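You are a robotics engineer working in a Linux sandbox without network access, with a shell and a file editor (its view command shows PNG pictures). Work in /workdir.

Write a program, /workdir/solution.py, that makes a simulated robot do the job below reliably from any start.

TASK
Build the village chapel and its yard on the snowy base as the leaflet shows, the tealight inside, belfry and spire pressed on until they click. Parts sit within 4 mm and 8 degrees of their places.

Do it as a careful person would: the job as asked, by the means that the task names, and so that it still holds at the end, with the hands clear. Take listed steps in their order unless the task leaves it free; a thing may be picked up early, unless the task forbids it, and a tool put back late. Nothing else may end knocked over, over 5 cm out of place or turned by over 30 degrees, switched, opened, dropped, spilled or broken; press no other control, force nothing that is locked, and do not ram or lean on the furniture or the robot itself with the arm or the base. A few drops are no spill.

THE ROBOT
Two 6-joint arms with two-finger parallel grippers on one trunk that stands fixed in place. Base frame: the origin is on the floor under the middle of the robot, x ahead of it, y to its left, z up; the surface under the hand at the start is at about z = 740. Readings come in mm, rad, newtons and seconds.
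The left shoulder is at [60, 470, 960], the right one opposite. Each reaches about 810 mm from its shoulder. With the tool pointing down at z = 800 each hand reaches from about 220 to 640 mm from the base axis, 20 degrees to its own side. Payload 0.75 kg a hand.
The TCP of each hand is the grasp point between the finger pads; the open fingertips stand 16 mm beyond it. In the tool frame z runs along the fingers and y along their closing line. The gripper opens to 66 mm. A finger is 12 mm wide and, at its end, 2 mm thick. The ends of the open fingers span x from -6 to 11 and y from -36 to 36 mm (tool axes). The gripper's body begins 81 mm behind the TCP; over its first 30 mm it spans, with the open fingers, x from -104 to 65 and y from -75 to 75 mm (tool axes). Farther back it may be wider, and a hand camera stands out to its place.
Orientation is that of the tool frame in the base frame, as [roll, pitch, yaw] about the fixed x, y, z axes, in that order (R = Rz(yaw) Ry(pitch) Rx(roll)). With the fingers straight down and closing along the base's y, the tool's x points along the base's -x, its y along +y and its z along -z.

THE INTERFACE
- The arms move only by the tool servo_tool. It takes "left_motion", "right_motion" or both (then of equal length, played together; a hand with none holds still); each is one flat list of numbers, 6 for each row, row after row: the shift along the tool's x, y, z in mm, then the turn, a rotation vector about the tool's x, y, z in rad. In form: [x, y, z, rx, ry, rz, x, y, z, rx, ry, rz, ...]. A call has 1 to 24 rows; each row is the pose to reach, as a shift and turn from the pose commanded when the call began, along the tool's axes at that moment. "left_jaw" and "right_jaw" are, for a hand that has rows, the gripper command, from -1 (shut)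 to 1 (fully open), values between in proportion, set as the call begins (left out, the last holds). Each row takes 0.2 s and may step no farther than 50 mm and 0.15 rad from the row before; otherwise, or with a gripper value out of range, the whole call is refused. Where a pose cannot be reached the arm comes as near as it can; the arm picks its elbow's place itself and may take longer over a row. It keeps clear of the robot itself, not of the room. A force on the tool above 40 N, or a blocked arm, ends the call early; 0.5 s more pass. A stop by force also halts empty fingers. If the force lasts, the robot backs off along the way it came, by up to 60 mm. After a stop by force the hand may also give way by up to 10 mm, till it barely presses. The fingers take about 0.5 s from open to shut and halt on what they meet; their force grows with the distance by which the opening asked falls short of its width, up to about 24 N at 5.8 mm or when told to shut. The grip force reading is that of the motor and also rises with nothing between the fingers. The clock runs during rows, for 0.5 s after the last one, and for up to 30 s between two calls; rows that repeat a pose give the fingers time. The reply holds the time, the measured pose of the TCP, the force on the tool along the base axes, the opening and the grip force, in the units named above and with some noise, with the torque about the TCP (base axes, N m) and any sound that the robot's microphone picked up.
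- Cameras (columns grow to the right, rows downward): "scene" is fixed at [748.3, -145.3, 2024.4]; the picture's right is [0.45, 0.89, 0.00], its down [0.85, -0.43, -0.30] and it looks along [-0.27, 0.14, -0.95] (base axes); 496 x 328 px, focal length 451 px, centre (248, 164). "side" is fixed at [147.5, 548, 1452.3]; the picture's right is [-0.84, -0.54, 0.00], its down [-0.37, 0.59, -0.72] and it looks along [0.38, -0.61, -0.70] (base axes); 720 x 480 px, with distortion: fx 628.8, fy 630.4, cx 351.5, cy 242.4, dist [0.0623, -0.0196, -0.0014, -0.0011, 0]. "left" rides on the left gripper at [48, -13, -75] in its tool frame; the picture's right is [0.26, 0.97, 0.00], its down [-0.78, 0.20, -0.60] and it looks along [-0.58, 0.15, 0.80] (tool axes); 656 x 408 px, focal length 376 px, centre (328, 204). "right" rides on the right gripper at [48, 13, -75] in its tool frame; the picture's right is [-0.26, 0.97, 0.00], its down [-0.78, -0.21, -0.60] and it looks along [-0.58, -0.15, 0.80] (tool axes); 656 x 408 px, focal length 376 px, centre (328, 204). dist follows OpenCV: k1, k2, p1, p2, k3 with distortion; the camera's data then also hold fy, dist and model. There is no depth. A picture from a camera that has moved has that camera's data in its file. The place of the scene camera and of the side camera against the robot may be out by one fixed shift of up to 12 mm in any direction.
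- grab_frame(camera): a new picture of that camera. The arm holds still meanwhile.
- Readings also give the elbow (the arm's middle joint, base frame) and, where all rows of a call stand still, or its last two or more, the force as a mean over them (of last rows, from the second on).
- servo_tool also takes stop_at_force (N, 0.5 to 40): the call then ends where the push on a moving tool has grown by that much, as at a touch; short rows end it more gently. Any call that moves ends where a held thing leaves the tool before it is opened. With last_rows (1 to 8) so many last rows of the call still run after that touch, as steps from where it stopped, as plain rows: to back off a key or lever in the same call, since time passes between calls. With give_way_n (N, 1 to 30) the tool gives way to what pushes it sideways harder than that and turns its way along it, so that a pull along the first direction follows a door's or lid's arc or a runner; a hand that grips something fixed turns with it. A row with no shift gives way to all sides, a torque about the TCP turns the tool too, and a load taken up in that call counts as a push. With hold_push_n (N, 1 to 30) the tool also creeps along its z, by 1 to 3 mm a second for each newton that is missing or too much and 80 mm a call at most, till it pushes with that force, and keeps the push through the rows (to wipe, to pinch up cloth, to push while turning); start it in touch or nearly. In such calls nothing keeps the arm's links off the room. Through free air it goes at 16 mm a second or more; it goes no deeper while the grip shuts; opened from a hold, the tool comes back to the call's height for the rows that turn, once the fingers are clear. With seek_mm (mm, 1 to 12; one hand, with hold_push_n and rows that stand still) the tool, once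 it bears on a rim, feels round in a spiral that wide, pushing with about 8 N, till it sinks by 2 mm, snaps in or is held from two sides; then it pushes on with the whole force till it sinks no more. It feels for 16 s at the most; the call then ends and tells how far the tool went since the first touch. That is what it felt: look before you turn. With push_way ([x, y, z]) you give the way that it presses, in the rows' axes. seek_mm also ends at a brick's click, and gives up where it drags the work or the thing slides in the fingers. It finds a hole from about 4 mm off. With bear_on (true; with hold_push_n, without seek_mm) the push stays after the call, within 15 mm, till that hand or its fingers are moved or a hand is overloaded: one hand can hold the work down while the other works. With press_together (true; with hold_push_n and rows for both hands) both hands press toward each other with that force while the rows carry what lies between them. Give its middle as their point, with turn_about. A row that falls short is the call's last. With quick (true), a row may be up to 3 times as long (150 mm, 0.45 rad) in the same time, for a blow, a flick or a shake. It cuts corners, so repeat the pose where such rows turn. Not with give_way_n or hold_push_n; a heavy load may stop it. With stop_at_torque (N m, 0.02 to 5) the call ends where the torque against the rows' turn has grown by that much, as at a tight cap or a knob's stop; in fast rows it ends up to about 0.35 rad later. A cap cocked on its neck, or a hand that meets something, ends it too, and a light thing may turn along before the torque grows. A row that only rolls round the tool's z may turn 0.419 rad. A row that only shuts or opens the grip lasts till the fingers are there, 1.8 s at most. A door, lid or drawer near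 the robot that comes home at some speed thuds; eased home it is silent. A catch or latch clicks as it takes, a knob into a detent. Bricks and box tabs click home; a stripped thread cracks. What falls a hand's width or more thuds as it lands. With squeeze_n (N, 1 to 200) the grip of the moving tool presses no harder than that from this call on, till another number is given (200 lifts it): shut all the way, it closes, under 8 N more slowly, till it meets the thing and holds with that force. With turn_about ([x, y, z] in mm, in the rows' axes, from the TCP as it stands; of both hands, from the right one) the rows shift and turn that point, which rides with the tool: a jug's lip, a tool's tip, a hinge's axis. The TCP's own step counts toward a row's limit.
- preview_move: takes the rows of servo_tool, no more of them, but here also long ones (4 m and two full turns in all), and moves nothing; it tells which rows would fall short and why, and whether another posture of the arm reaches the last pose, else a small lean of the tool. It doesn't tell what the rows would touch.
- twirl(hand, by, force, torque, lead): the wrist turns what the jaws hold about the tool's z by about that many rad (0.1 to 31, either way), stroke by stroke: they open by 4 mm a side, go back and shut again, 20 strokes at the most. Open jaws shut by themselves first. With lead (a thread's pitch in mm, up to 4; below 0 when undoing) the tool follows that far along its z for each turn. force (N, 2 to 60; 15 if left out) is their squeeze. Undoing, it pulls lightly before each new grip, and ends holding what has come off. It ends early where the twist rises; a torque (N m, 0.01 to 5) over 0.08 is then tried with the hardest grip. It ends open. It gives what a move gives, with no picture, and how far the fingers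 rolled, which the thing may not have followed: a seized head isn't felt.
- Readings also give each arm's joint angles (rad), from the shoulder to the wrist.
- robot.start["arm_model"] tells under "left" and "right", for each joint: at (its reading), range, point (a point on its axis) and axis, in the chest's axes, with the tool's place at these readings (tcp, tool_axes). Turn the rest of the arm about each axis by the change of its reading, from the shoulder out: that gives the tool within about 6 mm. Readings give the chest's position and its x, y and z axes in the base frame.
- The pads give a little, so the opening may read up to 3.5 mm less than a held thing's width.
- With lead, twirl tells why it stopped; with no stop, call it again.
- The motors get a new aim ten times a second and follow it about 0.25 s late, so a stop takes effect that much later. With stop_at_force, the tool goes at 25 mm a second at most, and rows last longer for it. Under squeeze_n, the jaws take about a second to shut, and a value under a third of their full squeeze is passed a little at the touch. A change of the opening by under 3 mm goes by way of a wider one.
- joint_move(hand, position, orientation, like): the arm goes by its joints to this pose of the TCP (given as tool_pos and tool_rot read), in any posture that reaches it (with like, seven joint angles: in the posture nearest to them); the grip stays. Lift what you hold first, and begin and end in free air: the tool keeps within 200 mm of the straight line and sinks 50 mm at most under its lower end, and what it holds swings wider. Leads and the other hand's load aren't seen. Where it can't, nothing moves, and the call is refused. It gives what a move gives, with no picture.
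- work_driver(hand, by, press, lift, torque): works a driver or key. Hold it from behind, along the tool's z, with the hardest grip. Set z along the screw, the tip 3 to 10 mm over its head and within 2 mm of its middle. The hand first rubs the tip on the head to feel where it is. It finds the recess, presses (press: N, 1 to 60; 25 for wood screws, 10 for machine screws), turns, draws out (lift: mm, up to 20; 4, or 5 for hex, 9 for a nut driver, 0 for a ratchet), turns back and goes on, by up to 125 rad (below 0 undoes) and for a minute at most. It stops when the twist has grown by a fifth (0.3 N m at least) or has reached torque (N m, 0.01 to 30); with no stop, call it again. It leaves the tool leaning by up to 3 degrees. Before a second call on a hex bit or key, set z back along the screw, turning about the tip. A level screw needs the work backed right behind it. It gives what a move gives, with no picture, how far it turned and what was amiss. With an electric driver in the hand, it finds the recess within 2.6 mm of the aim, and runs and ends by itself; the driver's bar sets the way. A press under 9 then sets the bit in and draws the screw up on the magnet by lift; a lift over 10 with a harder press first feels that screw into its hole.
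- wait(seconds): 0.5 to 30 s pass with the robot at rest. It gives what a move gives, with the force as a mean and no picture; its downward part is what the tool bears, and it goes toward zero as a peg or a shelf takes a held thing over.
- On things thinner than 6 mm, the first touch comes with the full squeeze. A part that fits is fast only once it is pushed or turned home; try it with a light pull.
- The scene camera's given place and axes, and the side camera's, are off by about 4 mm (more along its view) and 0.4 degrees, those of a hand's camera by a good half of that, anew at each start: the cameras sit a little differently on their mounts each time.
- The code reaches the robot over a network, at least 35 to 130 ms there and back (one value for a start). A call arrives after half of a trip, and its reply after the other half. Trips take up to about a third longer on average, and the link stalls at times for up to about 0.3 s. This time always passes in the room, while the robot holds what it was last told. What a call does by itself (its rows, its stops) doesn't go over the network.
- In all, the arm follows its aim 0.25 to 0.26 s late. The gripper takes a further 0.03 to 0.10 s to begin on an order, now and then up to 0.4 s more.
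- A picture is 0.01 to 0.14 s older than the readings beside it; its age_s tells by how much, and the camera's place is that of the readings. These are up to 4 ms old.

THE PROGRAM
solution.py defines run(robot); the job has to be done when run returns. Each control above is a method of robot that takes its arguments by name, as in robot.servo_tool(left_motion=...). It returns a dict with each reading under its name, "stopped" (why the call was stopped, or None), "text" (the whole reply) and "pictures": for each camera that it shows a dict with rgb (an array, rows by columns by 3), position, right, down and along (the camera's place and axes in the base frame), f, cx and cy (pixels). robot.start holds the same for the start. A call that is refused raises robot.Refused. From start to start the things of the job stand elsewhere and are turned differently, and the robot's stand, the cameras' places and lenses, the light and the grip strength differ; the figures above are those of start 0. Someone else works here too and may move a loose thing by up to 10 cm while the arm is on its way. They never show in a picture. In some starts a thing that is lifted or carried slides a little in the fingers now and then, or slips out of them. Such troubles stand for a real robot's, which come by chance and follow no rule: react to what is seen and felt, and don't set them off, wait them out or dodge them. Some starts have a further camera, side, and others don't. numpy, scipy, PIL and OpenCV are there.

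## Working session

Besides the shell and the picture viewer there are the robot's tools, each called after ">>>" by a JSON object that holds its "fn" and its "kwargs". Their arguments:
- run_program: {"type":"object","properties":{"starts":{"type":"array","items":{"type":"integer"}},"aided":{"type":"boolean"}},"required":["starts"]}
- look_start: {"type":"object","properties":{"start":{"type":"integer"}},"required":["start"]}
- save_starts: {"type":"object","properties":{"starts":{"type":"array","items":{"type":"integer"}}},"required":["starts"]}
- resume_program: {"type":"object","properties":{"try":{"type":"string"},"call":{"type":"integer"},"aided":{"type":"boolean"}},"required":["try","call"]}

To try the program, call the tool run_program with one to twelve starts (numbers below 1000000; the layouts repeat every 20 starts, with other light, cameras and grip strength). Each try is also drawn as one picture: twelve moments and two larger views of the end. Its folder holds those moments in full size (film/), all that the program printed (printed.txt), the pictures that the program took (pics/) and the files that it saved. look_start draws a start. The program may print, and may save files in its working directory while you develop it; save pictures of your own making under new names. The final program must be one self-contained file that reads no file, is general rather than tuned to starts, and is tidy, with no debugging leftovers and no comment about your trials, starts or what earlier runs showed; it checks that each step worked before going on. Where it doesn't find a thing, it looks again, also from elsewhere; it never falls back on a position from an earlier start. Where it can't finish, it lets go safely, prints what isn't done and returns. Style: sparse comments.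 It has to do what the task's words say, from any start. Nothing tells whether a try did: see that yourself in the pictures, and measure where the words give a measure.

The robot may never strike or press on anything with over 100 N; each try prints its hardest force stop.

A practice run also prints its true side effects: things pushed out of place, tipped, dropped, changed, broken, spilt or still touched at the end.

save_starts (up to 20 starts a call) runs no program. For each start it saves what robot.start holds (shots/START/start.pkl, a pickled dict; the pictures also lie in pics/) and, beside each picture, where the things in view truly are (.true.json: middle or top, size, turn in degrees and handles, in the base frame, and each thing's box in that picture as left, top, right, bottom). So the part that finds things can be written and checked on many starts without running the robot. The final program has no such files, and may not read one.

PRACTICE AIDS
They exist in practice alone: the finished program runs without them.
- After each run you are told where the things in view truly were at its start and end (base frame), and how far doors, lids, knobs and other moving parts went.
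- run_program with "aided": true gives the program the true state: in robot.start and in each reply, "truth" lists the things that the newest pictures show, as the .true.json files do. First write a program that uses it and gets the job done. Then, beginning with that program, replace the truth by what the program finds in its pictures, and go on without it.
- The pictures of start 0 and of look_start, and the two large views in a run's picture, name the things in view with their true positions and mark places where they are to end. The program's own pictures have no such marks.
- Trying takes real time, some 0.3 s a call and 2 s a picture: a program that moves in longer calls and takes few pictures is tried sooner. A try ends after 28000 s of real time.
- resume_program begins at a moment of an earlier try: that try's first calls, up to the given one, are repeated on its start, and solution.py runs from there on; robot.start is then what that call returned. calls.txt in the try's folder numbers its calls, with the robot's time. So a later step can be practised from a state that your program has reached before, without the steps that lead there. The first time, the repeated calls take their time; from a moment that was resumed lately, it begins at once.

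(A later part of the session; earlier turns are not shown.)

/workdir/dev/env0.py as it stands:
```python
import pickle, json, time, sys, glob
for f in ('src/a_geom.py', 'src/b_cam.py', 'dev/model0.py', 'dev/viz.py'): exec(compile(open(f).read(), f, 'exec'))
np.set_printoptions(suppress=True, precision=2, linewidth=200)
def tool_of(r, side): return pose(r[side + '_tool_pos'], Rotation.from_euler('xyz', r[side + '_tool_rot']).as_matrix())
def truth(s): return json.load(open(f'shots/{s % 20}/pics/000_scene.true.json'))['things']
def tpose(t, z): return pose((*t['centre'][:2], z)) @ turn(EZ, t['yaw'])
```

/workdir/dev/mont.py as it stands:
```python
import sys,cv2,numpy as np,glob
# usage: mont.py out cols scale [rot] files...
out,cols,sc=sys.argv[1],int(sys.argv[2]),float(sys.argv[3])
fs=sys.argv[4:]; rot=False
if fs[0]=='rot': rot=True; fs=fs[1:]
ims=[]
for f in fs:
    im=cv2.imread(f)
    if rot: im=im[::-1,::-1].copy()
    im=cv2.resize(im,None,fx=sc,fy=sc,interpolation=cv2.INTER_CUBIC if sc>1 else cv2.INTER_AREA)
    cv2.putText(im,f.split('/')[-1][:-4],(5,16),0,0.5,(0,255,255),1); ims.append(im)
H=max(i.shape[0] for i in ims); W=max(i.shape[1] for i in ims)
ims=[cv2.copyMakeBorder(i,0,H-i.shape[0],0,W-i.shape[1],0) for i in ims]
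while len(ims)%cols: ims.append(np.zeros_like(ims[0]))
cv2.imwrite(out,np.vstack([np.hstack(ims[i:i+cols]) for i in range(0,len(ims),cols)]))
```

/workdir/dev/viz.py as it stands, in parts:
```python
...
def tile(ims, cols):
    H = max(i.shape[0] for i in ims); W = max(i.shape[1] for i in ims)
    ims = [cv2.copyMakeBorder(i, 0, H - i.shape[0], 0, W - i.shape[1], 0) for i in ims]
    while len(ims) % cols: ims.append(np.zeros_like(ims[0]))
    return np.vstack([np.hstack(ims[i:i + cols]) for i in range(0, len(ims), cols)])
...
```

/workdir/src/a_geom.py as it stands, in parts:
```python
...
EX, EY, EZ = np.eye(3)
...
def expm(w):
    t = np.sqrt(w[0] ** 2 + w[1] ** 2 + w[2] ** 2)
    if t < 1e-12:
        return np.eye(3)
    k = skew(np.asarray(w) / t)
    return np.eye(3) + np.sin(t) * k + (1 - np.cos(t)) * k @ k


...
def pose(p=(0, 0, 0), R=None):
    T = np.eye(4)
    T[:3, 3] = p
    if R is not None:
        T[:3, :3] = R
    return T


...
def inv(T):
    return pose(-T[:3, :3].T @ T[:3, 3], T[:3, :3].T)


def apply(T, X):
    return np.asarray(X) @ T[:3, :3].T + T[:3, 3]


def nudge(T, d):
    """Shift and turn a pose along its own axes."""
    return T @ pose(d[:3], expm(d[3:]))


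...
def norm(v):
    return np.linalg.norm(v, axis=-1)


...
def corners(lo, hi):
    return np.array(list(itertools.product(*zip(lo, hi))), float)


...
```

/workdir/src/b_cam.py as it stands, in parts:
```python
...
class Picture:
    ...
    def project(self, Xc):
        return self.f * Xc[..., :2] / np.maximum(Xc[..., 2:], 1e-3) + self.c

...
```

```bash
cd /workdir; cat dev/t7.py dev/t8.py dev/m4.py dev/m3.py; ls start0/pics runs/006_start0/v; python -c "
import pickle
d=pickle.load(open('dev/ba2.pkl','rb')) if 0 else None
"; cat start0/pics/000_scene.true.json 2>/dev/null | head -c 1500
```

```text
exec(open('dev/env0.py').read())
from scipy.optimize import least_squares
views, bodies, G = pickle.load(open('dev/ba2.pkl', 'rb'))
AX = np.array([EZ, EY, EY, EZ, EY, EZ])
LINK = np.array([[0, 0, 0], [0, 0, 0], [59.55, 0, 300], [0, 0, 200], [0, 0, 100], [0, 0, 0.]])
def fk(side, q):
    sg = -1 if side == 'left' else 1
    T = pose((60, -470 * sg, 960))
    for i in range(6): T = T @ pose(LINK[i], expm(AX[i] * q[i] * (sg if AX[i][2] else 1)))
    return T @ pose((0, 0, 200))
for side in ('right', 'left'):
    V = [v for v in views if v['side'] == side]
    Q = np.array([np.array(v['r'][side + '_joint angles'])[[0, 1, 3, 4, 5, 6]] for v in V])
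    tools = [tool_of(v['r'], side) for v in V]
    print('fk vs read', np.mean([between(fk(side, q), t) for q, t in zip(Q, tools)], 0), np.std([between(fk(side, q), t) for q, t in zip(Q, tools)], 0))
    M = [inv(t) @ v['pic'].T for t, v in zip(tools, V)]
    print('mount', M[0], np.std([between(M[0], m) for m in M], 0) * [1, 1, 1, 57, 57, 57])
    for q, v, t in zip(Q, V, tools):
        tt = v['T'] @ inv(M[0])
        r = least_squares(lambda d: between(fk(side, q + d), tt) * [1, 1, 1, 200, 200, 200], np.zeros(6))
        print(f"{v['tag']:26s}", q, 'dq', (1000 * r.x).round(), 'tcp', tt[:3, 3] - t[:3, 3])
    def res(x, full=False):
        return np.concatenate([between(nudge(fk(side, q + x[:6]) @ M[0], x[6:12]), v['T']) * [1, 1, 1, 200, 200, 200] for q, v in zip(Q, V)] + [x[6:9] / 2, x[9:12] / .004])
    r = least_squares(res, np.zeros(12)); print('const', r.x[:6] * 1000, r.x[6:9], r.x[9:] * 1000, 'rms', r.fun[:-6].reshape(-1, 6).std(0))
exec(open('dev/t7.py').read().split('for side in')[0])
for side in ('right', 'left'):
    V = [v for v in views if v['side'] == side]
    Q = np.array([np.array(v['r'][side + '_joint angles'])[[0, 1, 3, 4, 5, 6]] for v in V])
    tools = [tool_of(v['r'], side) for v in V]
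    M = [inv(t) @ v['pic'].T for t, v in zip(tools, V)]
    A = np.vstack([np.c_[np.eye(3), t[:3, :3].T] for t in tools]); b = np.concatenate([m[:3, 3] for m in M])
    x = np.linalg.lstsq(A, b, rcond=None)[0]; print('mount + world', x, (A @ x - b).reshape(-1, 3).std(0))
    Rm = Rotation.from_matrix([m[:3, :3] for m in M]).mean().as_matrix()
    b = np.concatenate([logm(m[:3, :3] @ Rm.T) for m in M]); y = np.linalg.lstsq(A, b, rcond=None)[0]; print('rot', y * 1000, (A @ y - b).reshape(-1, 3).std(0) * 1000)
    print(np.array([m[:3, 3] for m in M])[:8])
    M0 = pose(x[:3], Rm)
    sg = -1 if side == 'left' else 1
    def grav(q):
        T = pose((60, -470 * sg, 960)); P = []; A = []
        for i in range(6):
            T = T @ pose(LINK[i], expm(AX[i] * q[i] * (sg if AX[i][2] else 1))); P.append(T[:3, 3]); A.append(T[:3, :3] @ AX[i] * (sg if AX[i][2] else 1))
        m = [(2, (P[1] + P[2]) / 2, .8), (3, (P[2] + P[4]) / 2, .6), (6, apply(T, [-10, 0, 90]), .9)]
        return np.array([sum(np.cross(c - P[i], [0, 0, -9.81 * w]) @ A[i] for k, c, w in m if k > i) for i in range(6)]) / 1000
    Gq = np.array([grav(q) for q in Q]); D = np.sign(np.diff(Q, axis=0, prepend=Q[:1]))
    for name, on in (('const', (0, 0, 0, 0)), ('world', (1, 0, 0, 0)), ('sag', (0, 1, 0, 0)), ('world+sag', (1, 1, 0, 0)), ('world+sag+back', (1, 1, 1, 0)), ('world+scale', (1, 0, 0, 1)), ('all', (1, 1, 1, 1))):
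        def res(x):
            return np.concatenate([between(pose(x[12:15] * on[0]) @ nudge(fk(side, q + x[:6] + on[1] * x[15:21] * g + on[2] * x[21:27] * d + on[3] * x[27:33] * (q - Q.mean(0))) @ M0, x[6:12]), v['T']) * [1, 1, 1, 200, 200, 200] for q, v, g, d in zip(Q, V, Gq, D)] + [x[6:9] / 4, x[9:12] / .008, x[12:15] / 10, x[15:] / .02])
        r = least_squares(res, np.zeros(33), x_scale=np.r_[[.01] * 6, 1, 1, 1, [.01] * 3, 1, 1, 1, [.01] * 18]); X = r.x
        print(name, 'rms', r.fun[:6 * len(V)].reshape(-1, 6).std(0), '\n   dq', (X[:6] * 1000).round(), 'm', X[6:9], (X[9:12] * 1000).round(), 'w', X[12:15], 'sag', (X[15:21] * 1000).round(1), 'back', (X[21:27] * 1000).round(1), 'sc', (X[27:] * 1000).round(1))
def run(robot):
    L, Rr = Arm(robot, 'left'), Arm(robot, 'right')
    out = []
    def snap(c, tag):
        r = robot.grab_frame(camera=c); out.append((tag, c, r['pictures'][c], L.r, Rr.r)); return r
    L.go([330, 330, 1050], DOWN)
    Rr.go([330, -330, 1050], DOWN)
    P = np.array([400., -120, 960])
    Rr.go(P, DOWN)
    L.view(P + [0, 0, 90], 95, 12, 360, 900)
    for j in (1, -1):
        Rr.jaw(j)
        for a in (-90, -45, 0, 45, 90, 135, 180)[::j]:
            Rr.go(P, rz(a) @ DOWN); snap('left', f'g{j}_{a}')
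    Rr.jaw(1)
    Rr.go([400, -60, 1010], rx(70) @ rz(90) @ DOWN); snap('left', 'front')
    Rr.jaw(-1); snap('left', 'frontshut')
    Rr.go([330, -330, 1050], DOWN)
    L.go([330, 330, 1050], DOWN)
    L.go([400, 250, 1100], ry(-50) @ DOWN); Rr.go([400, -250, 1100], ry(-50) @ DOWN)
    for j in (1, 0.5, 0, -0.5, -0.85, -1):
        L.jaw(j); Rr.jaw(j); snap('left', f'fl{j}'); snap('right', f'fr{j}')
        print(j, L.r['left_finger_gap'], Rr.r['right_finger_gap'], Rr.r['right_grip_force'])
    pickle.dump(out, open('out.pkl', 'wb'))
def run(robot):
    L, Rr = Arm(robot, 'left'), Arm(robot, 'right')
    out = []
    def snap(c, tag):
        r = robot.grab_frame(camera=c); out.append((tag, c, r['pictures'][c], L.r, Rr.r)); return r
    L.go([330, 330, 1050], DOWN)
    Rr.go([330, -330, 1050], DOWN)
    tr = {t['name']: t for t in robot.start['truth']}
    B = np.array(tr['snowy base']['centre']); B[2] = 760
    def views(A, T, lst, tag, zmin=880):
        for az, el, d in lst:
            if A.view(T, az, el, d, zmin): snap(A.side, f'{tag}_{az}_{el}_{d}')
    views(Rr, B, [(-130, 85, 400), (-130, 60, 300), (-170, 50, 300), (-90, 55, 300)], 'base')
    for dx, dy in ((0, 30), (-50, 60), (-50, -60), (50, -70)):
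        views(Rr, B + [dx, dy, 0], [(-130, 75, 190)], f'base{dx}_{dy}', 850)
    T = np.array(tr['snowy roof']['centre'])
    views(Rr, T, [(180, 85, 220), (180, 50, 200), (-90, 45, 200), (-135, 40, 200), (90, 60, 200)], 'roof', 860)
    T = np.array([420, -220, 760.])
    views(Rr, T, [(180, 85, 200), (-90, 50, 180), (-135, 45, 180), (0, 55, 180)], 'small', 860)
    views(Rr, np.array(tr['battery tealight']['centre']), [(-90, 40, 150), (180, 40, 150)], 'tea', 800)
    views(Rr, np.array(tr['street lantern']['centre']), [(180, 80, 200), (180, 35, 200), (0, 50, 200)], 'lantern', 860)
    views(Rr, np.array(tr['snowman']['centre']), [(-130, 70, 200), (180, 35, 180)], 'snowman', 830)
    Rr.go([330, -330, 1050], DOWN)
    T = np.array(tr['door gable']['centre'])
    views(L, T, [(180, 85, 220), (180, 50, 200), (135, 45, 200), (90, 45, 200)], 'gable')
    T = np.array(tr['chapel wall']['centre']) - [60, 0, 0]
    views(L, T, [(180, 85, 220), (180, 40, 180), (135, 40, 180), (90, 40, 200)], 'wall', 820)
    views(L, T - [120, 0, 15], [(180, 85, 160), (180, 40, 150), (135, 40, 150)], 'fence', 800)
    views(L, np.array(tr['snowman']['centre']), [(180, 35, 150), (90, 40, 150)], 'snowmanL', 820)
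    pickle.dump(out, open('out.pkl', 'wb'))
runs/006_start0/v:
00_g1_-90.png
01_g1_-45.png
02_g1_0.png
03_g1_45.png
04_g1_90.png
05_g1_135.png
06_g1_180.png
07_g-1_180.png
08_g-1_135.png
09_g-1_90.png
10_g-1_45.png
11_g-1_0.png
12_g-1_-45.png
13_g-1_-90.png
14_front.png
15_frontshut.png
16_fl1.png
17_fr1.png
18_fl0.5.png
19_fr0.5.png
20_fl0.png
21_fr0.png
22_fl-0.5.png
23_fr-0.5.png
24_fl-0.85.png
25_fr-0.85.png
26_fl-1.png
27_fr-1.png

start0/pics:
000_left.json
000_left.png
000_right.json
000_right.png
000_scene.json
000_scene.png
000_side.json
000_side.png
```

View /workdir/start0/pics/000_side.png

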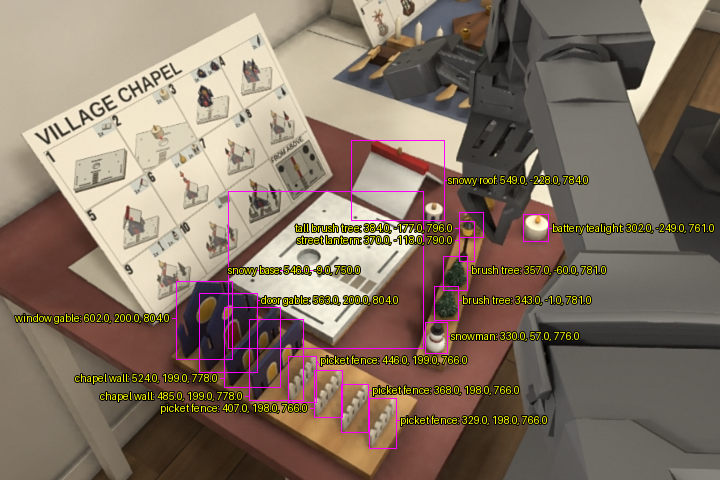

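View /workdir/start0/pics/000_scene.png

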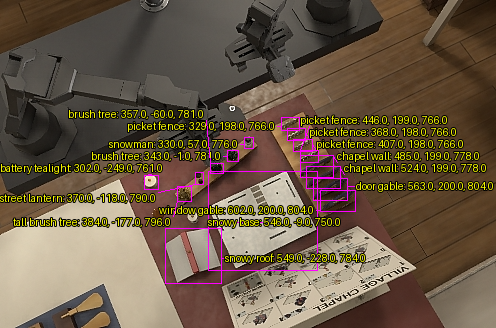

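```bash
cd /workdir; python dev/mont.py view/g1.png 2 1.0 runs/006_start0/v/0[0246]*.png runs/006_start0/v/1[145]*.png runs/006_start0/v/09*.png
```

```text
(no output)
```

View /workdir/view/g1.png

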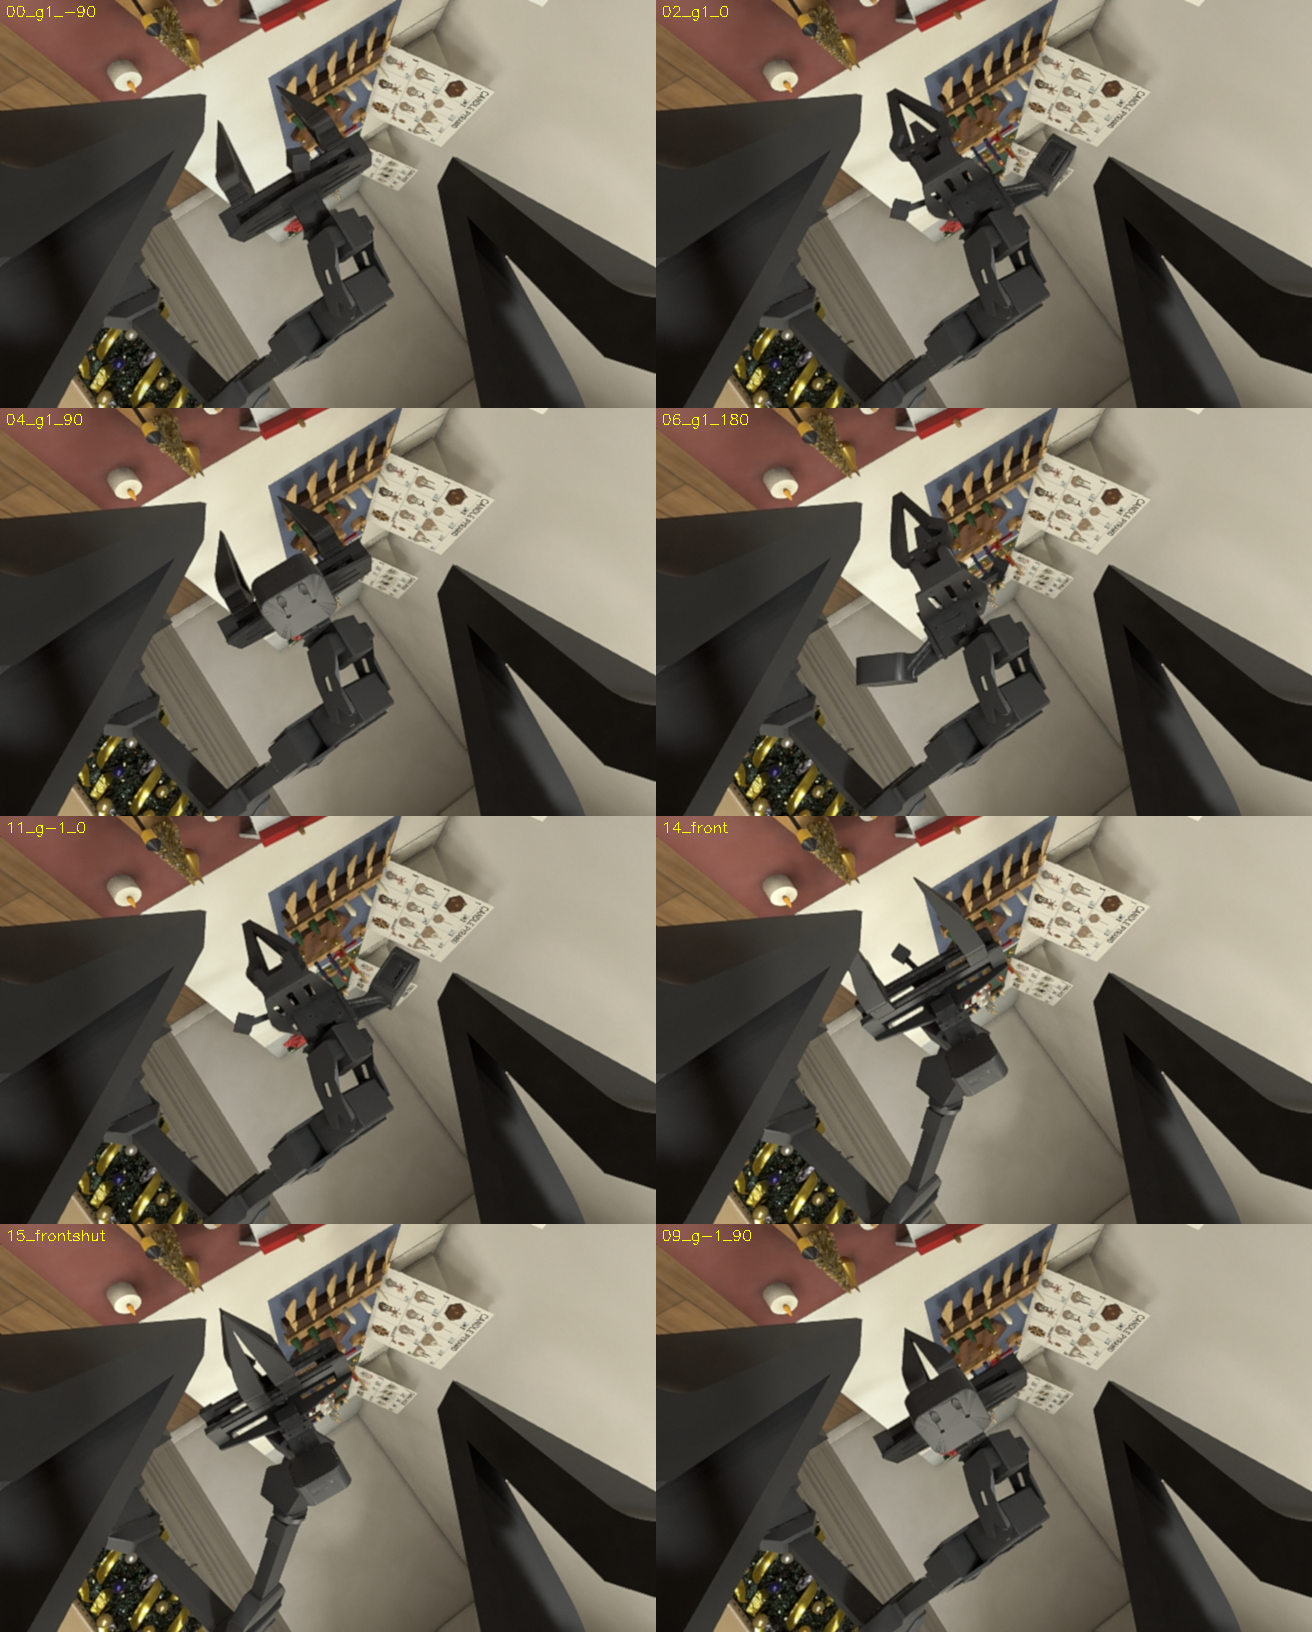

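```bash
cd /workdir; cat > /tmp/a.py <<'E'
exec(open('dev/env0.py').read())
out=pickle.load(open('runs/006_start0/out.pkl','rb'))
ims=[]
for o in out:
    if o[0] in('fr1','fr0','fr-0.5','fr-1','fl1','fl-1'):
        im=(255*(o[2]['rgb']/255.)**0.55).astype(np.uint8)[:,:,::-1].copy()
        for x in range(0,656,50): cv2.line(im,(x,0),(x,6),(0,255,255)); cv2.putText(im,str(x),(x,18),0,.35,(0,0,255))
        for y in range(0,408,50): cv2.line(im,(0,y),(6,y),(0,255,255)); cv2.putText(im,str(y),(8,y+4),0,.35,(0,0,255))
        cv2.putText(im,o[0],(300,50),0,.6,(0,0,255))
        ims.append(im); print(o[0],o[3]['left_finger_gap'],o[4]['right_finger_gap'])
cv2.imwrite('view/g2.png',tile(ims,2))
E
python /tmp/a.py
```

```text
fl1 66.1 65.8
fr1 66.1 65.8
fr0 32.7 32.8
fr-0.5 16.1 16.7
fl-1 0.0 0.2
fr-1 0.0 0.2
```

View /workdir/view/g2.png

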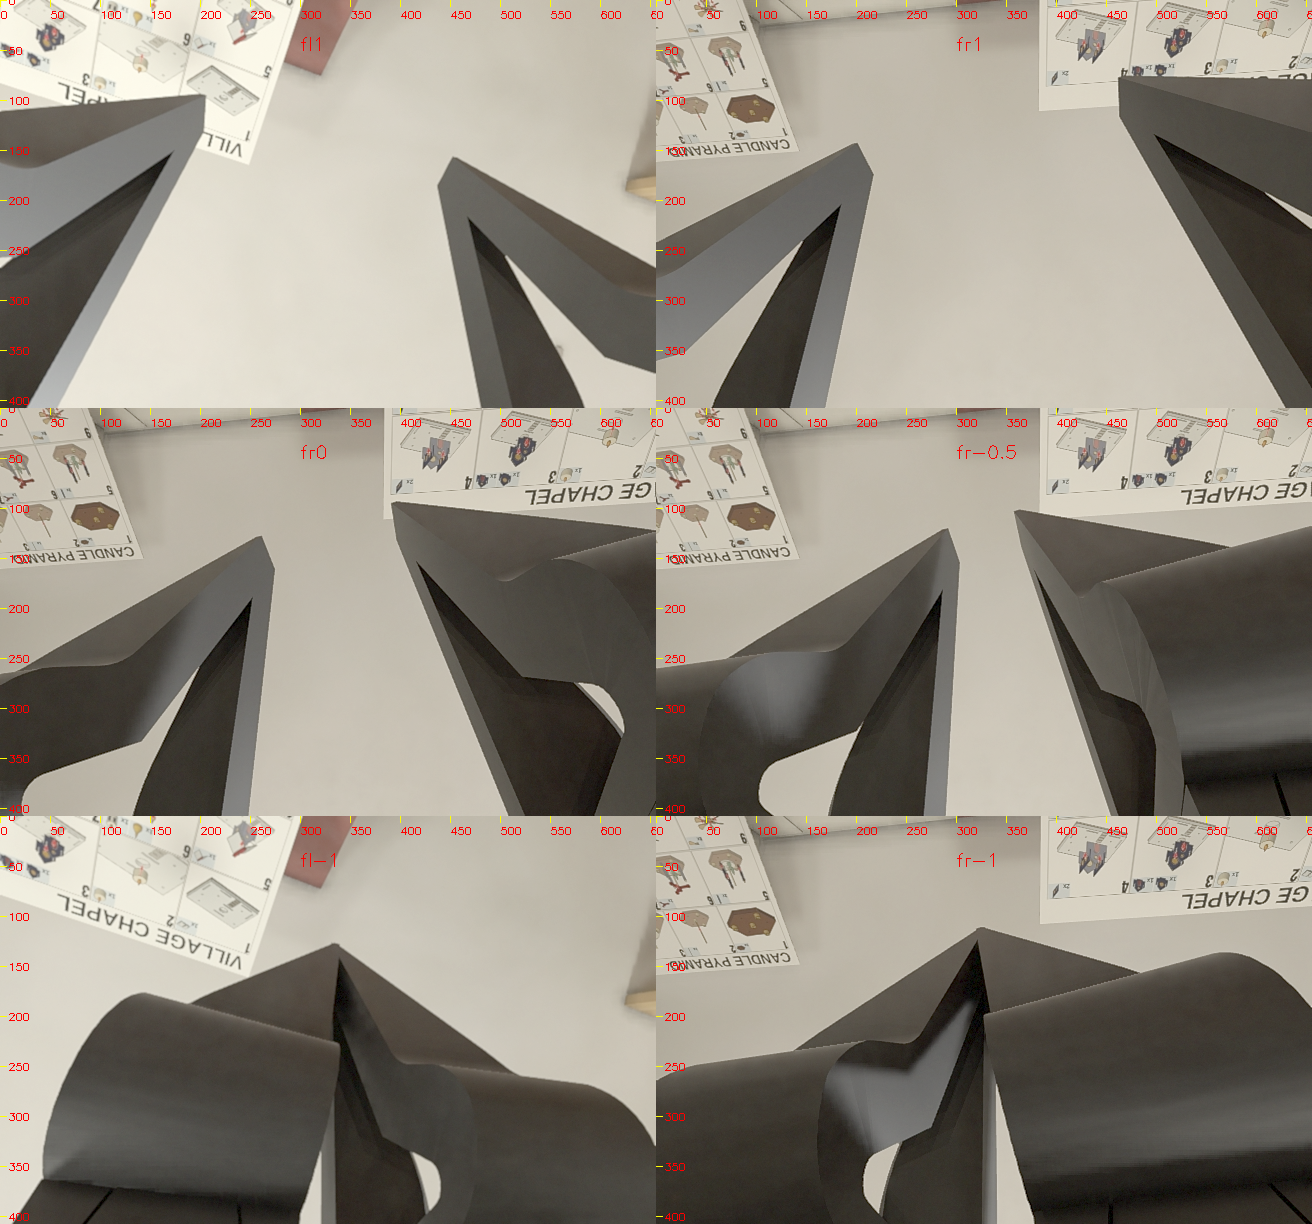

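```bash
cd /workdir; cat > dev/f1.py <<'E'
exec(open('dev/env0.py').read())
from scipy.optimize import least_squares
out=pickle.load(open('runs/006_start0/out.pkl','rb'))
D={}
for o in out:
    if o[0][0]=='f' and o[0][1] in 'lr' and o[0]!='front' and o[0]!='frontshut':
        r=o[3] if o[1]=='left' else o[4]
        D[o[0]]=(Picture(o[2]),o[1],r[o[1]+'_finger_gap'],tool_of(r,o[1]))
for k in('fl1','fr1'):
    print(inv(D[k][3])@D[k][0].T)
def mount(side):
    s=1 if side=='right' else -1
    p=np.array([48,13*s,-75.]); z=np.array([-0.58,-0.15*s,0.80]); z/=norm(z); x=np.cross(z,EZ)*1; x=x/norm(x); x*=np.sign(x[1])
    return pose(p,np.array([x,np.cross(z,x),z]).T)
print(mount('left'),mount('right'))
# points: name, sign, picture, pixel
P=[('t',-1,'fr1',201,143),('t',-1,'fr0',261,129),('t',-1,'fr-0.5',292,121),('b',-1,'fr1',217,175),('b',-1,'fr0',274,161),('b',-1,'fr-0.5',303,153),
('t',1,'fr1',463,77),('t',1,'fr0',391,95),('t',1,'fr-0.5',359,103),('b',1,'fr1',464,115),('b',1,'fr0',397,131),('b',1,'fr-0.5',363,139),
('t',-1,'fl1',205,96),('b',-1,'fl1',204,131),('t',1,'fl1',454,157),('b',1,'fl1',438,187),
('a',-1,'fr1',184,206),('a',-1,'fr0',251,191),('a',-1,'fr-0.5',286,182),('a',1,'fr1',499,135),('a',1,'fr0',416,154),('a',-1,'fl1',173,152),('a',1,'fl1',468,217)]
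def res(x):
    r=[]
    for n,s,k,u,v in P:
        pic,side,gap,_=D[k]
        M=nudge(mount(side),x[:6] if side=='left' else x[6:12])
        X=x[12+3*'tba'.index(n):][:3]; X=np.array([X[0],s*(X[1]+gap/2),X[2]])
        r+=list(pic.project(apply(inv(M),X))-[u,v])
    return np.r_[r,x[:3]/2,x[3:6]/.004,x[6:9]/2,x[9:12]/.004]
r=least_squares(res,np.r_[np.zeros(12),9,0,16,-3,0,16,3,0,5]); print(r.x[:12].reshape(4,3)*[[1],[1000],[1],[1000]],r.x[12:].reshape(3,3),r.fun.std())
E
python dev/f1.py
```

```text
[[  0.26  -0.77  -0.58  48.42]
 [  0.97   0.21   0.15 -12.99]
 [  0.    -0.6    0.8  -76.74]
 [  0.     0.     0.     1.  ]]
[[ -0.26  -0.77  -0.58  47.  ]
 [  0.97  -0.2   -0.15  14.17]
 [  0.    -0.6    0.8  -74.7 ]
 [  0.     0.     0.     1.  ]]
[[  0.25  -0.77  -0.58  48.  ]
 [  0.97   0.2    0.15 -13.  ]
 [ -0.    -0.6    0.8  -75.  ]
 [  0.     0.     0.     1.  ]] [[ -0.25  -0.77  -0.58  48.  ]
 [  0.97  -0.2   -0.15  13.  ]
 [  0.    -0.6    0.8  -75.  ]
 [  0.     0.     0.     1.  ]]
[[ 0.95 -0.99 -2.46]
 [ 1.38  0.81 -5.02]
 [-2.02  1.6   2.92]
 [-0.8  -3.77  4.89]] [[ 9.81  0.16 13.15]
 [ 0.8  -0.35 11.88]
 [ 3.83  1.78 -5.31]] 0.6515266911219274
```

```bash
cd /workdir; cat > /tmp/a.py <<'E'
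exec(open('dev/env0.py').read())
out=pickle.load(open('runs/006_start0/out.pkl','rb'))
ims=[]
for i in (0,2,4,6,11,13):
    o=out[i]
    im=(255*(o[2]['rgb']/255.)**0.55).astype(np.uint8)[:,:,::-1][70:300,180:440]
    s=2.5
    im=cv2.resize(im,None,fx=s,fy=s,interpolation=cv2.INTER_CUBIC)
    for x in range(200,440,20): X=int((x-180+.5)*s); cv2.line(im,(X,0),(X,6),(0,255,255)); cv2.putText(im,str(x),(X-10,18),0,.35,(0,0,255))
    for y in range(80,300,20): Y=int((y-70+.5)*s); cv2.line(im,(0,Y),(6,Y),(0,255,255)); cv2.putText(im,str(y),(8,Y+4),0,.35,(0,0,255))
    cv2.putText(im,o[0],(500,50),0,.6,(0,0,255))
    ims.append(im)
cv2.imwrite('view/g2.png',tile(ims,2))
E
python /tmp/a.py
```

```text
(no output)
```

View /workdir/view/g2.png

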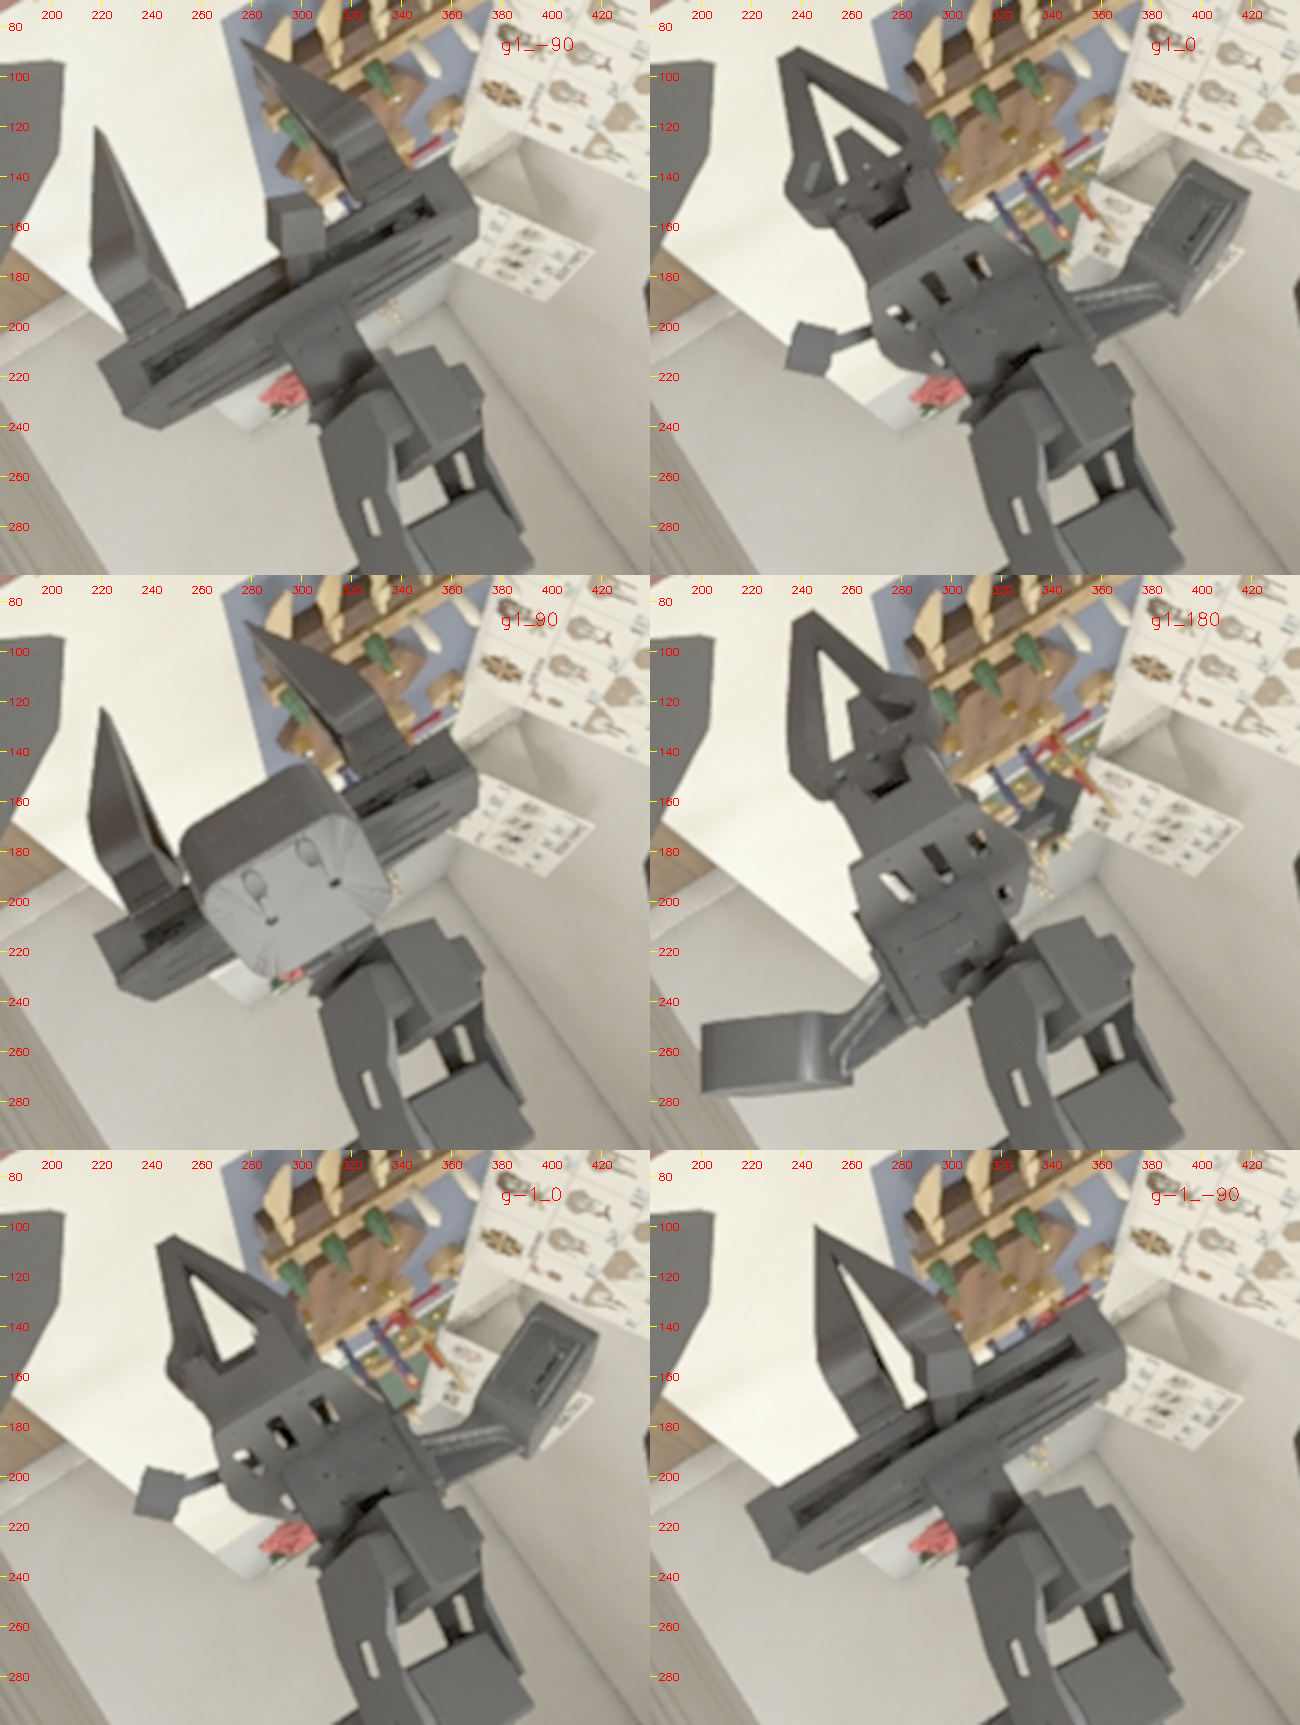

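```bash
cd /workdir; cat > dev/f2.py <<'E'
exec(open('dev/f1.py').read().split('# points')[0].replace('print(','(lambda *a:0)('))
from scipy.spatial import ConvexHull
def box(x,y,z): return corners((x[0],y[0],z[0]),(x[1],y[1],z[1]))
def model(gap):
    H=[]
    blade=np.vstack([box((-1.5,8.5),(0,1.5),(15,15)),box((-24,22),(5,21),(-36,-36))])
    knuckle=np.vstack([box((-24,22),(5,21),(-36,-36)),box((-25,29),(5,21),(-48,-48)),box((-18,20),(-1,19),(-66,-66)),box((-18,20),(-1,19),(-82,-82))])
    for s in(1,-1):
        for h in(blade,knuckle): H.append((h+[0,gap/2,0])*[1,s,1])
    H.append(box((-26,36),(-75,75),(-112,-81)))
    H.append(box((-32,26),(-16,16),(-140,-100)))
    H.append(np.array([[x,y,z] for y in(-23,23) for x,z in((-95,-89),(-106,-112),(-66,-134),(-56,-110),(-30,-140),(-30,-125))]))
    H.append(box((44,64),(3,23),(-92,-73)))
    H.append(box((-30,30),(-30,30),(-215,-140)))
    return H
pts=[(0,3.5,-1,218,120),(0,3.5,1,278,86),(4,3.5,1,220,122),(4,3.5,-1,277,88),(2,8.5,1,231,93),(2,-1.5,1,238,88),(2,8.5,-1,253,126),(2,-1.5,-1,260,121),(6,-1.5,-1,237,89),(6,8.5,-1,244,84),(11,8.5,1,242,108),(11,-1.5,1,249,104),(13,3.5,1,246,100)]
def rel(i,x):
    o=out[i]; T=tool_of(o[4],'right'); P=pose(T[:3,3])
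    return inv(Picture(o[2]).T)@P@pose(x[:3],expm(x[3:]))@inv(P)@T
pic=Picture(out[0][2])
def res(x):
    r=[]
    for i,X,s,u,v in pts:
        g=out[i][4]['right_finger_gap']
        r+=list(pic.project(apply(rel(i,x),[X,s*(g/2+.5),15]))-[u,v])
    for X,u,v in (((36,-75,-81),218,215),((36,75,-81),358,133),): r+=list(0.15*(pic.project(apply(rel(0,x),X))-[u,v]))
    for i in (0,2,4,6): r+=list(0.2*(pic.project(apply(rel(i,x),(0,0,-140)))-[324,222]))
    return np.r_[r,x[3:]/.05]
for flip in(1,-1):
    pts=[(i,X,s*(flip if i in(0,4) else 1),u,v) for i,X,s,u,v in pts]
    r=least_squares(res,np.zeros(6)); print(r.x,r.fun.round(1))
    if flip==1 or r.cost<best.cost: best=r
x=best.x
ims=[]
def draw(im,pic,M,H,off,s):
    for h in H:
        uv=(pic.project(apply(M,h))-off+.5)*s
        cv2.polylines(im,[cv2.convexHull(uv.round().astype(np.int32))],True,(0,255,0),1,cv2.LINE_AA)
for i in (0,2,4,6,11,13):
    o=out[i]; s=2.5
    im=cv2.resize((255*(o[2]['rgb']/255.)**0.55).astype(np.uint8)[:,:,::-1][70:300,180:440],None,fx=s,fy=s,interpolation=cv2.INTER_CUBIC)
    draw(im,pic,rel(i,x),model(o[4]['right_finger_gap']),[180,70],s); ims.append(im)
cv2.imwrite('view/g2.png',tile(ims,2))
E
python dev/f2.py
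```

```text
[ -1.92  -3.3  -34.82  -0.06  -0.11   0.03] [ 2.1  1.5 -2.6  1.4  2.2  1.4 -0.3  2.2 -0.7 -0.1  1.3 -0.5 -1.2 -1.7 -0.6 -1.3 -1.1 -1.   0.8 -1.5 -1.1 -0.6  0.1 -1.7  0.7  1.1 -0.6 -0.4  0.1 -1.6  0.5  1.5  0.4  1.4  0.4  1.3  0.4  1.2 -1.2
 -2.1  0.5]
[ -2.05 -10.37 -39.56   0.08   1.38  -2.34] [  2.2   1.4  -6.4   2.1  -0.2   2.8  -5.3   3.   19.1  -9.2   4.8   0.7   1.   -2.5 -14.2   7.6   7.3  -2.7  -7.    7.1   9.   -8.   -5.7   1.   -2.6   2.3  19.  -15.7 -16.7   5.1  -0.5  -7.5  -0.4
  -7.6  -0.5  -7.6  -0.6  -7.7   1.7  27.6 -46.8]
```

View /workdir/view/g2.png

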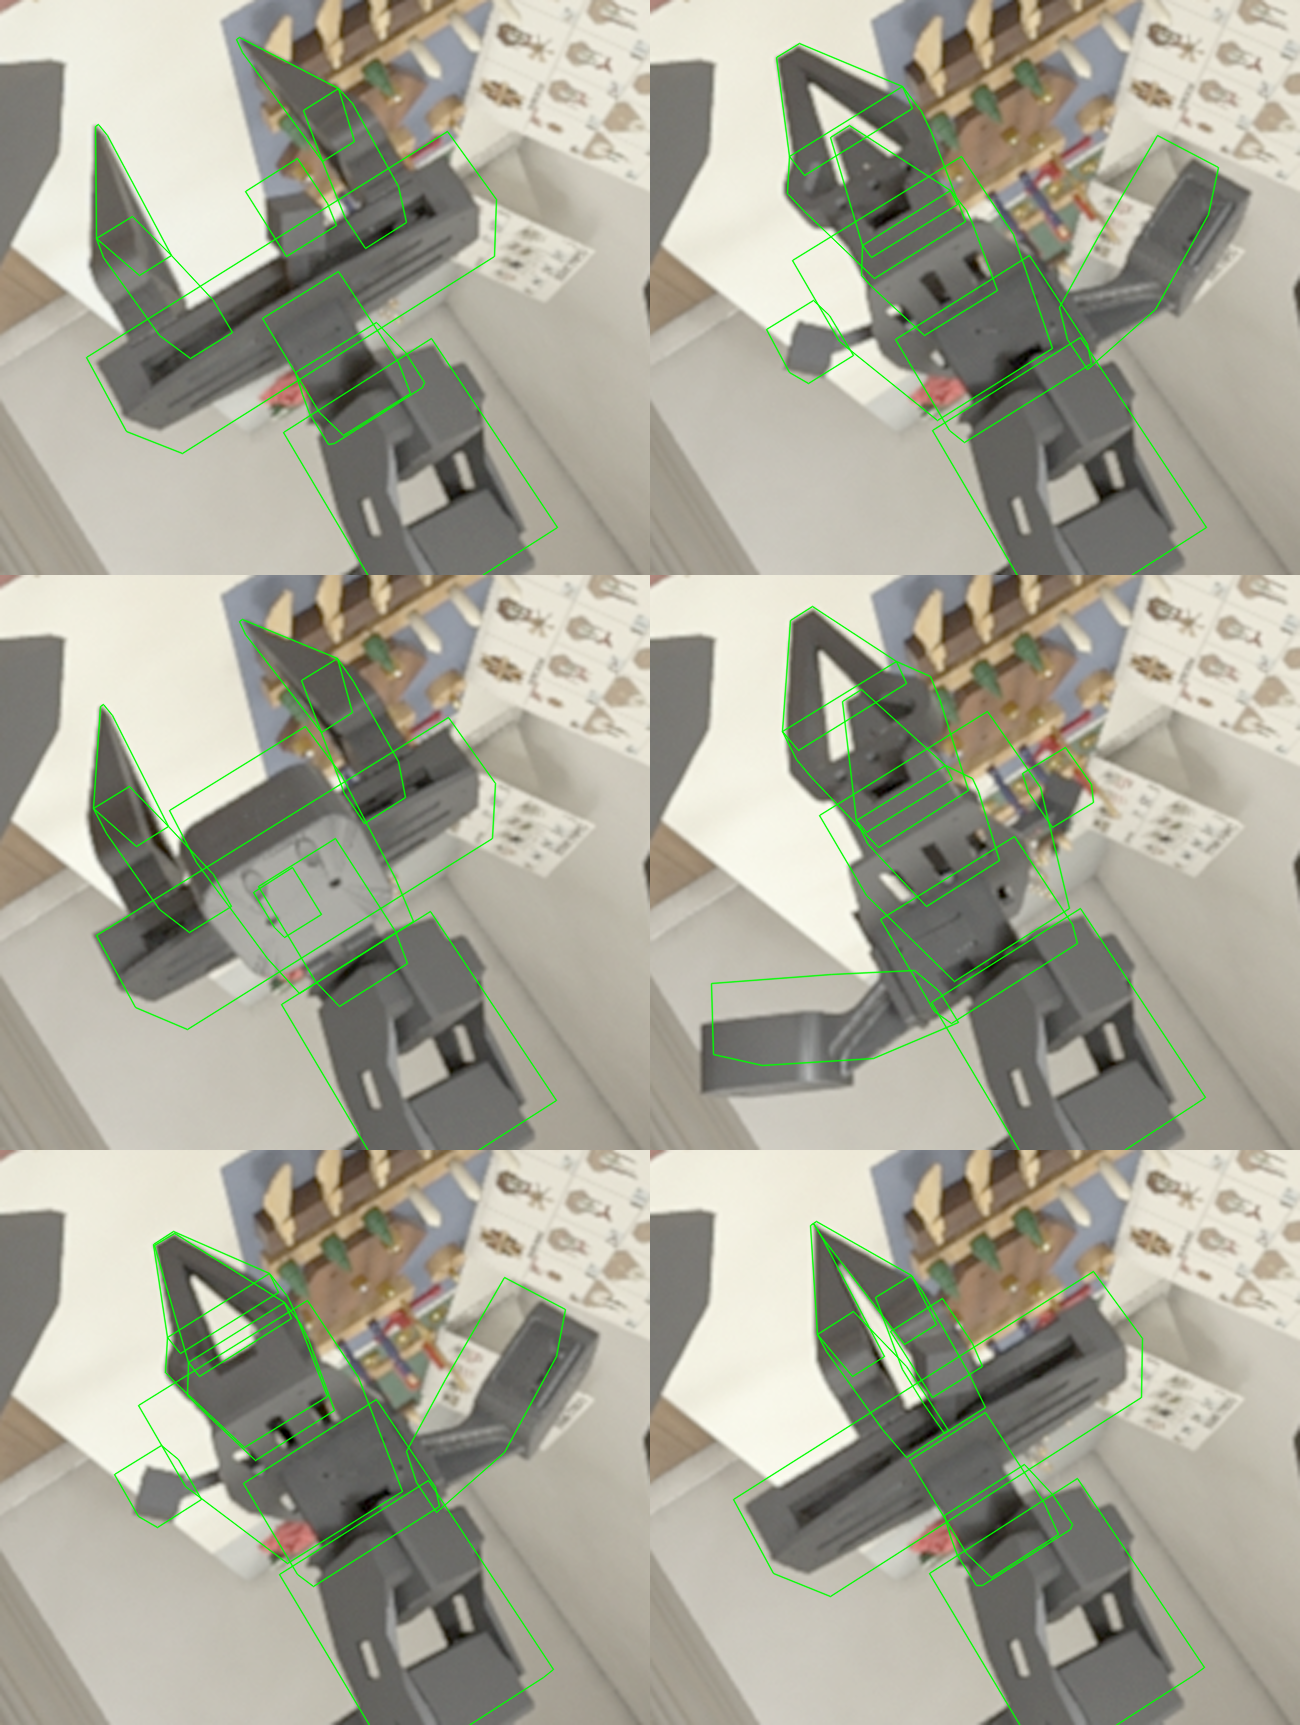

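```bash
cd /workdir; cat > dev/f3.py <<'E'
exec(open('dev/f1.py').read().replace('print(','(lambda *a:0)('))
X0=r.x
from scipy.optimize import minimize
from scipy import ndimage
def box(x,y,z): return corners((x[0],y[0],z[0]),(x[1],y[1],z[1]))
masks={}
for k,(pic,side,gap,_) in D.items():
    g=cv2.GaussianBlur(pic.rgb.mean(-1),(0,0),.8)
    m=(g<105)&(pic.rgb[...,0]<pic.rgb[...,2]*1.45+6)
    m=cv2.morphologyEx(m.astype(np.uint8),cv2.MORPH_OPEN,np.ones((5,5)))
    lab,n=ndimage.label(m); keep=[l for l in range(1,n+1) if (lab==l).sum()>8000]
    m=np.isin(lab,keep)
    masks[k]=m
def hulls(p):
    tip=box(p[0:2],(0,p[2]),(p[3],p[3]))
    sec=box(p[4:6],p[6:8],(-42,-42))
    ring=[(p[8]+p[10]*np.cos(a),y,p[9]+p[10]*np.sin(a)) for a in np.arange(8)*np.pi/4 for y in p[11:13]]
    return [np.vstack([tip,sec]),np.vstack([ring,box((-24,20),p[11:13],(-66,-50))])]
def rend(p,k,mx):
    pic,side,gap,_=D[k]; M=inv(nudge(mount(side),mx[:6] if side=='left' else mx[6:12]))
    im=np.zeros((408,656),np.uint8)
    for s in(1,-1):
        for h in hulls(p):
            uv=pic.project(apply(M,(h+[0,gap/2,0])*[1,s,1]))
            cv2.fillConvexPoly(im,cv2.convexHull((np.clip(uv,-3000,3000)*16).round().astype(np.int32)),255,cv2.LINE_AA,4)
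    return im/255.
def cost(p):
    c=0
    for k in D:
        r=rend(p,k,X0); m=masks[k]
        c+=(m*(1-r)).sum()+((~m)*r)[:215].sum()+0.1*((~m)*r)[215:].sum()
    return c
p=np.array([0.5,9.8,1.5,13,-24,24,5,22,19,-52,9,3,22.])
print(cost(p))
r=minimize(cost,p,method='Powell',options=dict(maxfev=1200,xtol=.05)); p=r.x; print(p,r.fun)
ims=[]
for k in('fl1','fr1','fl0','fr0','fl-0.85','fr-0.85'):
    im=(255*(D[k][0].rgb/255.)**0.55).astype(np.uint8)[:,:,::-1].copy()
    cs,_=cv2.findContours((rend(p,k,X0)>.5).astype(np.uint8),cv2.RETR_LIST,cv2.CHAIN_APPROX_NONE); cv2.drawContours(im,cs,-1,(0,255,0)); ims.append(im)
cv2.imwrite('view/g2.png',tile(ims,2))
E
python dev/f3.py
```

```text
103240.36980392157
[  0.79   9.83   1.52  12.95 -22.85  22.18   5.98  23.85  20.3  -54.24  10.38   5.73  25.62] 22457.64705882353
```

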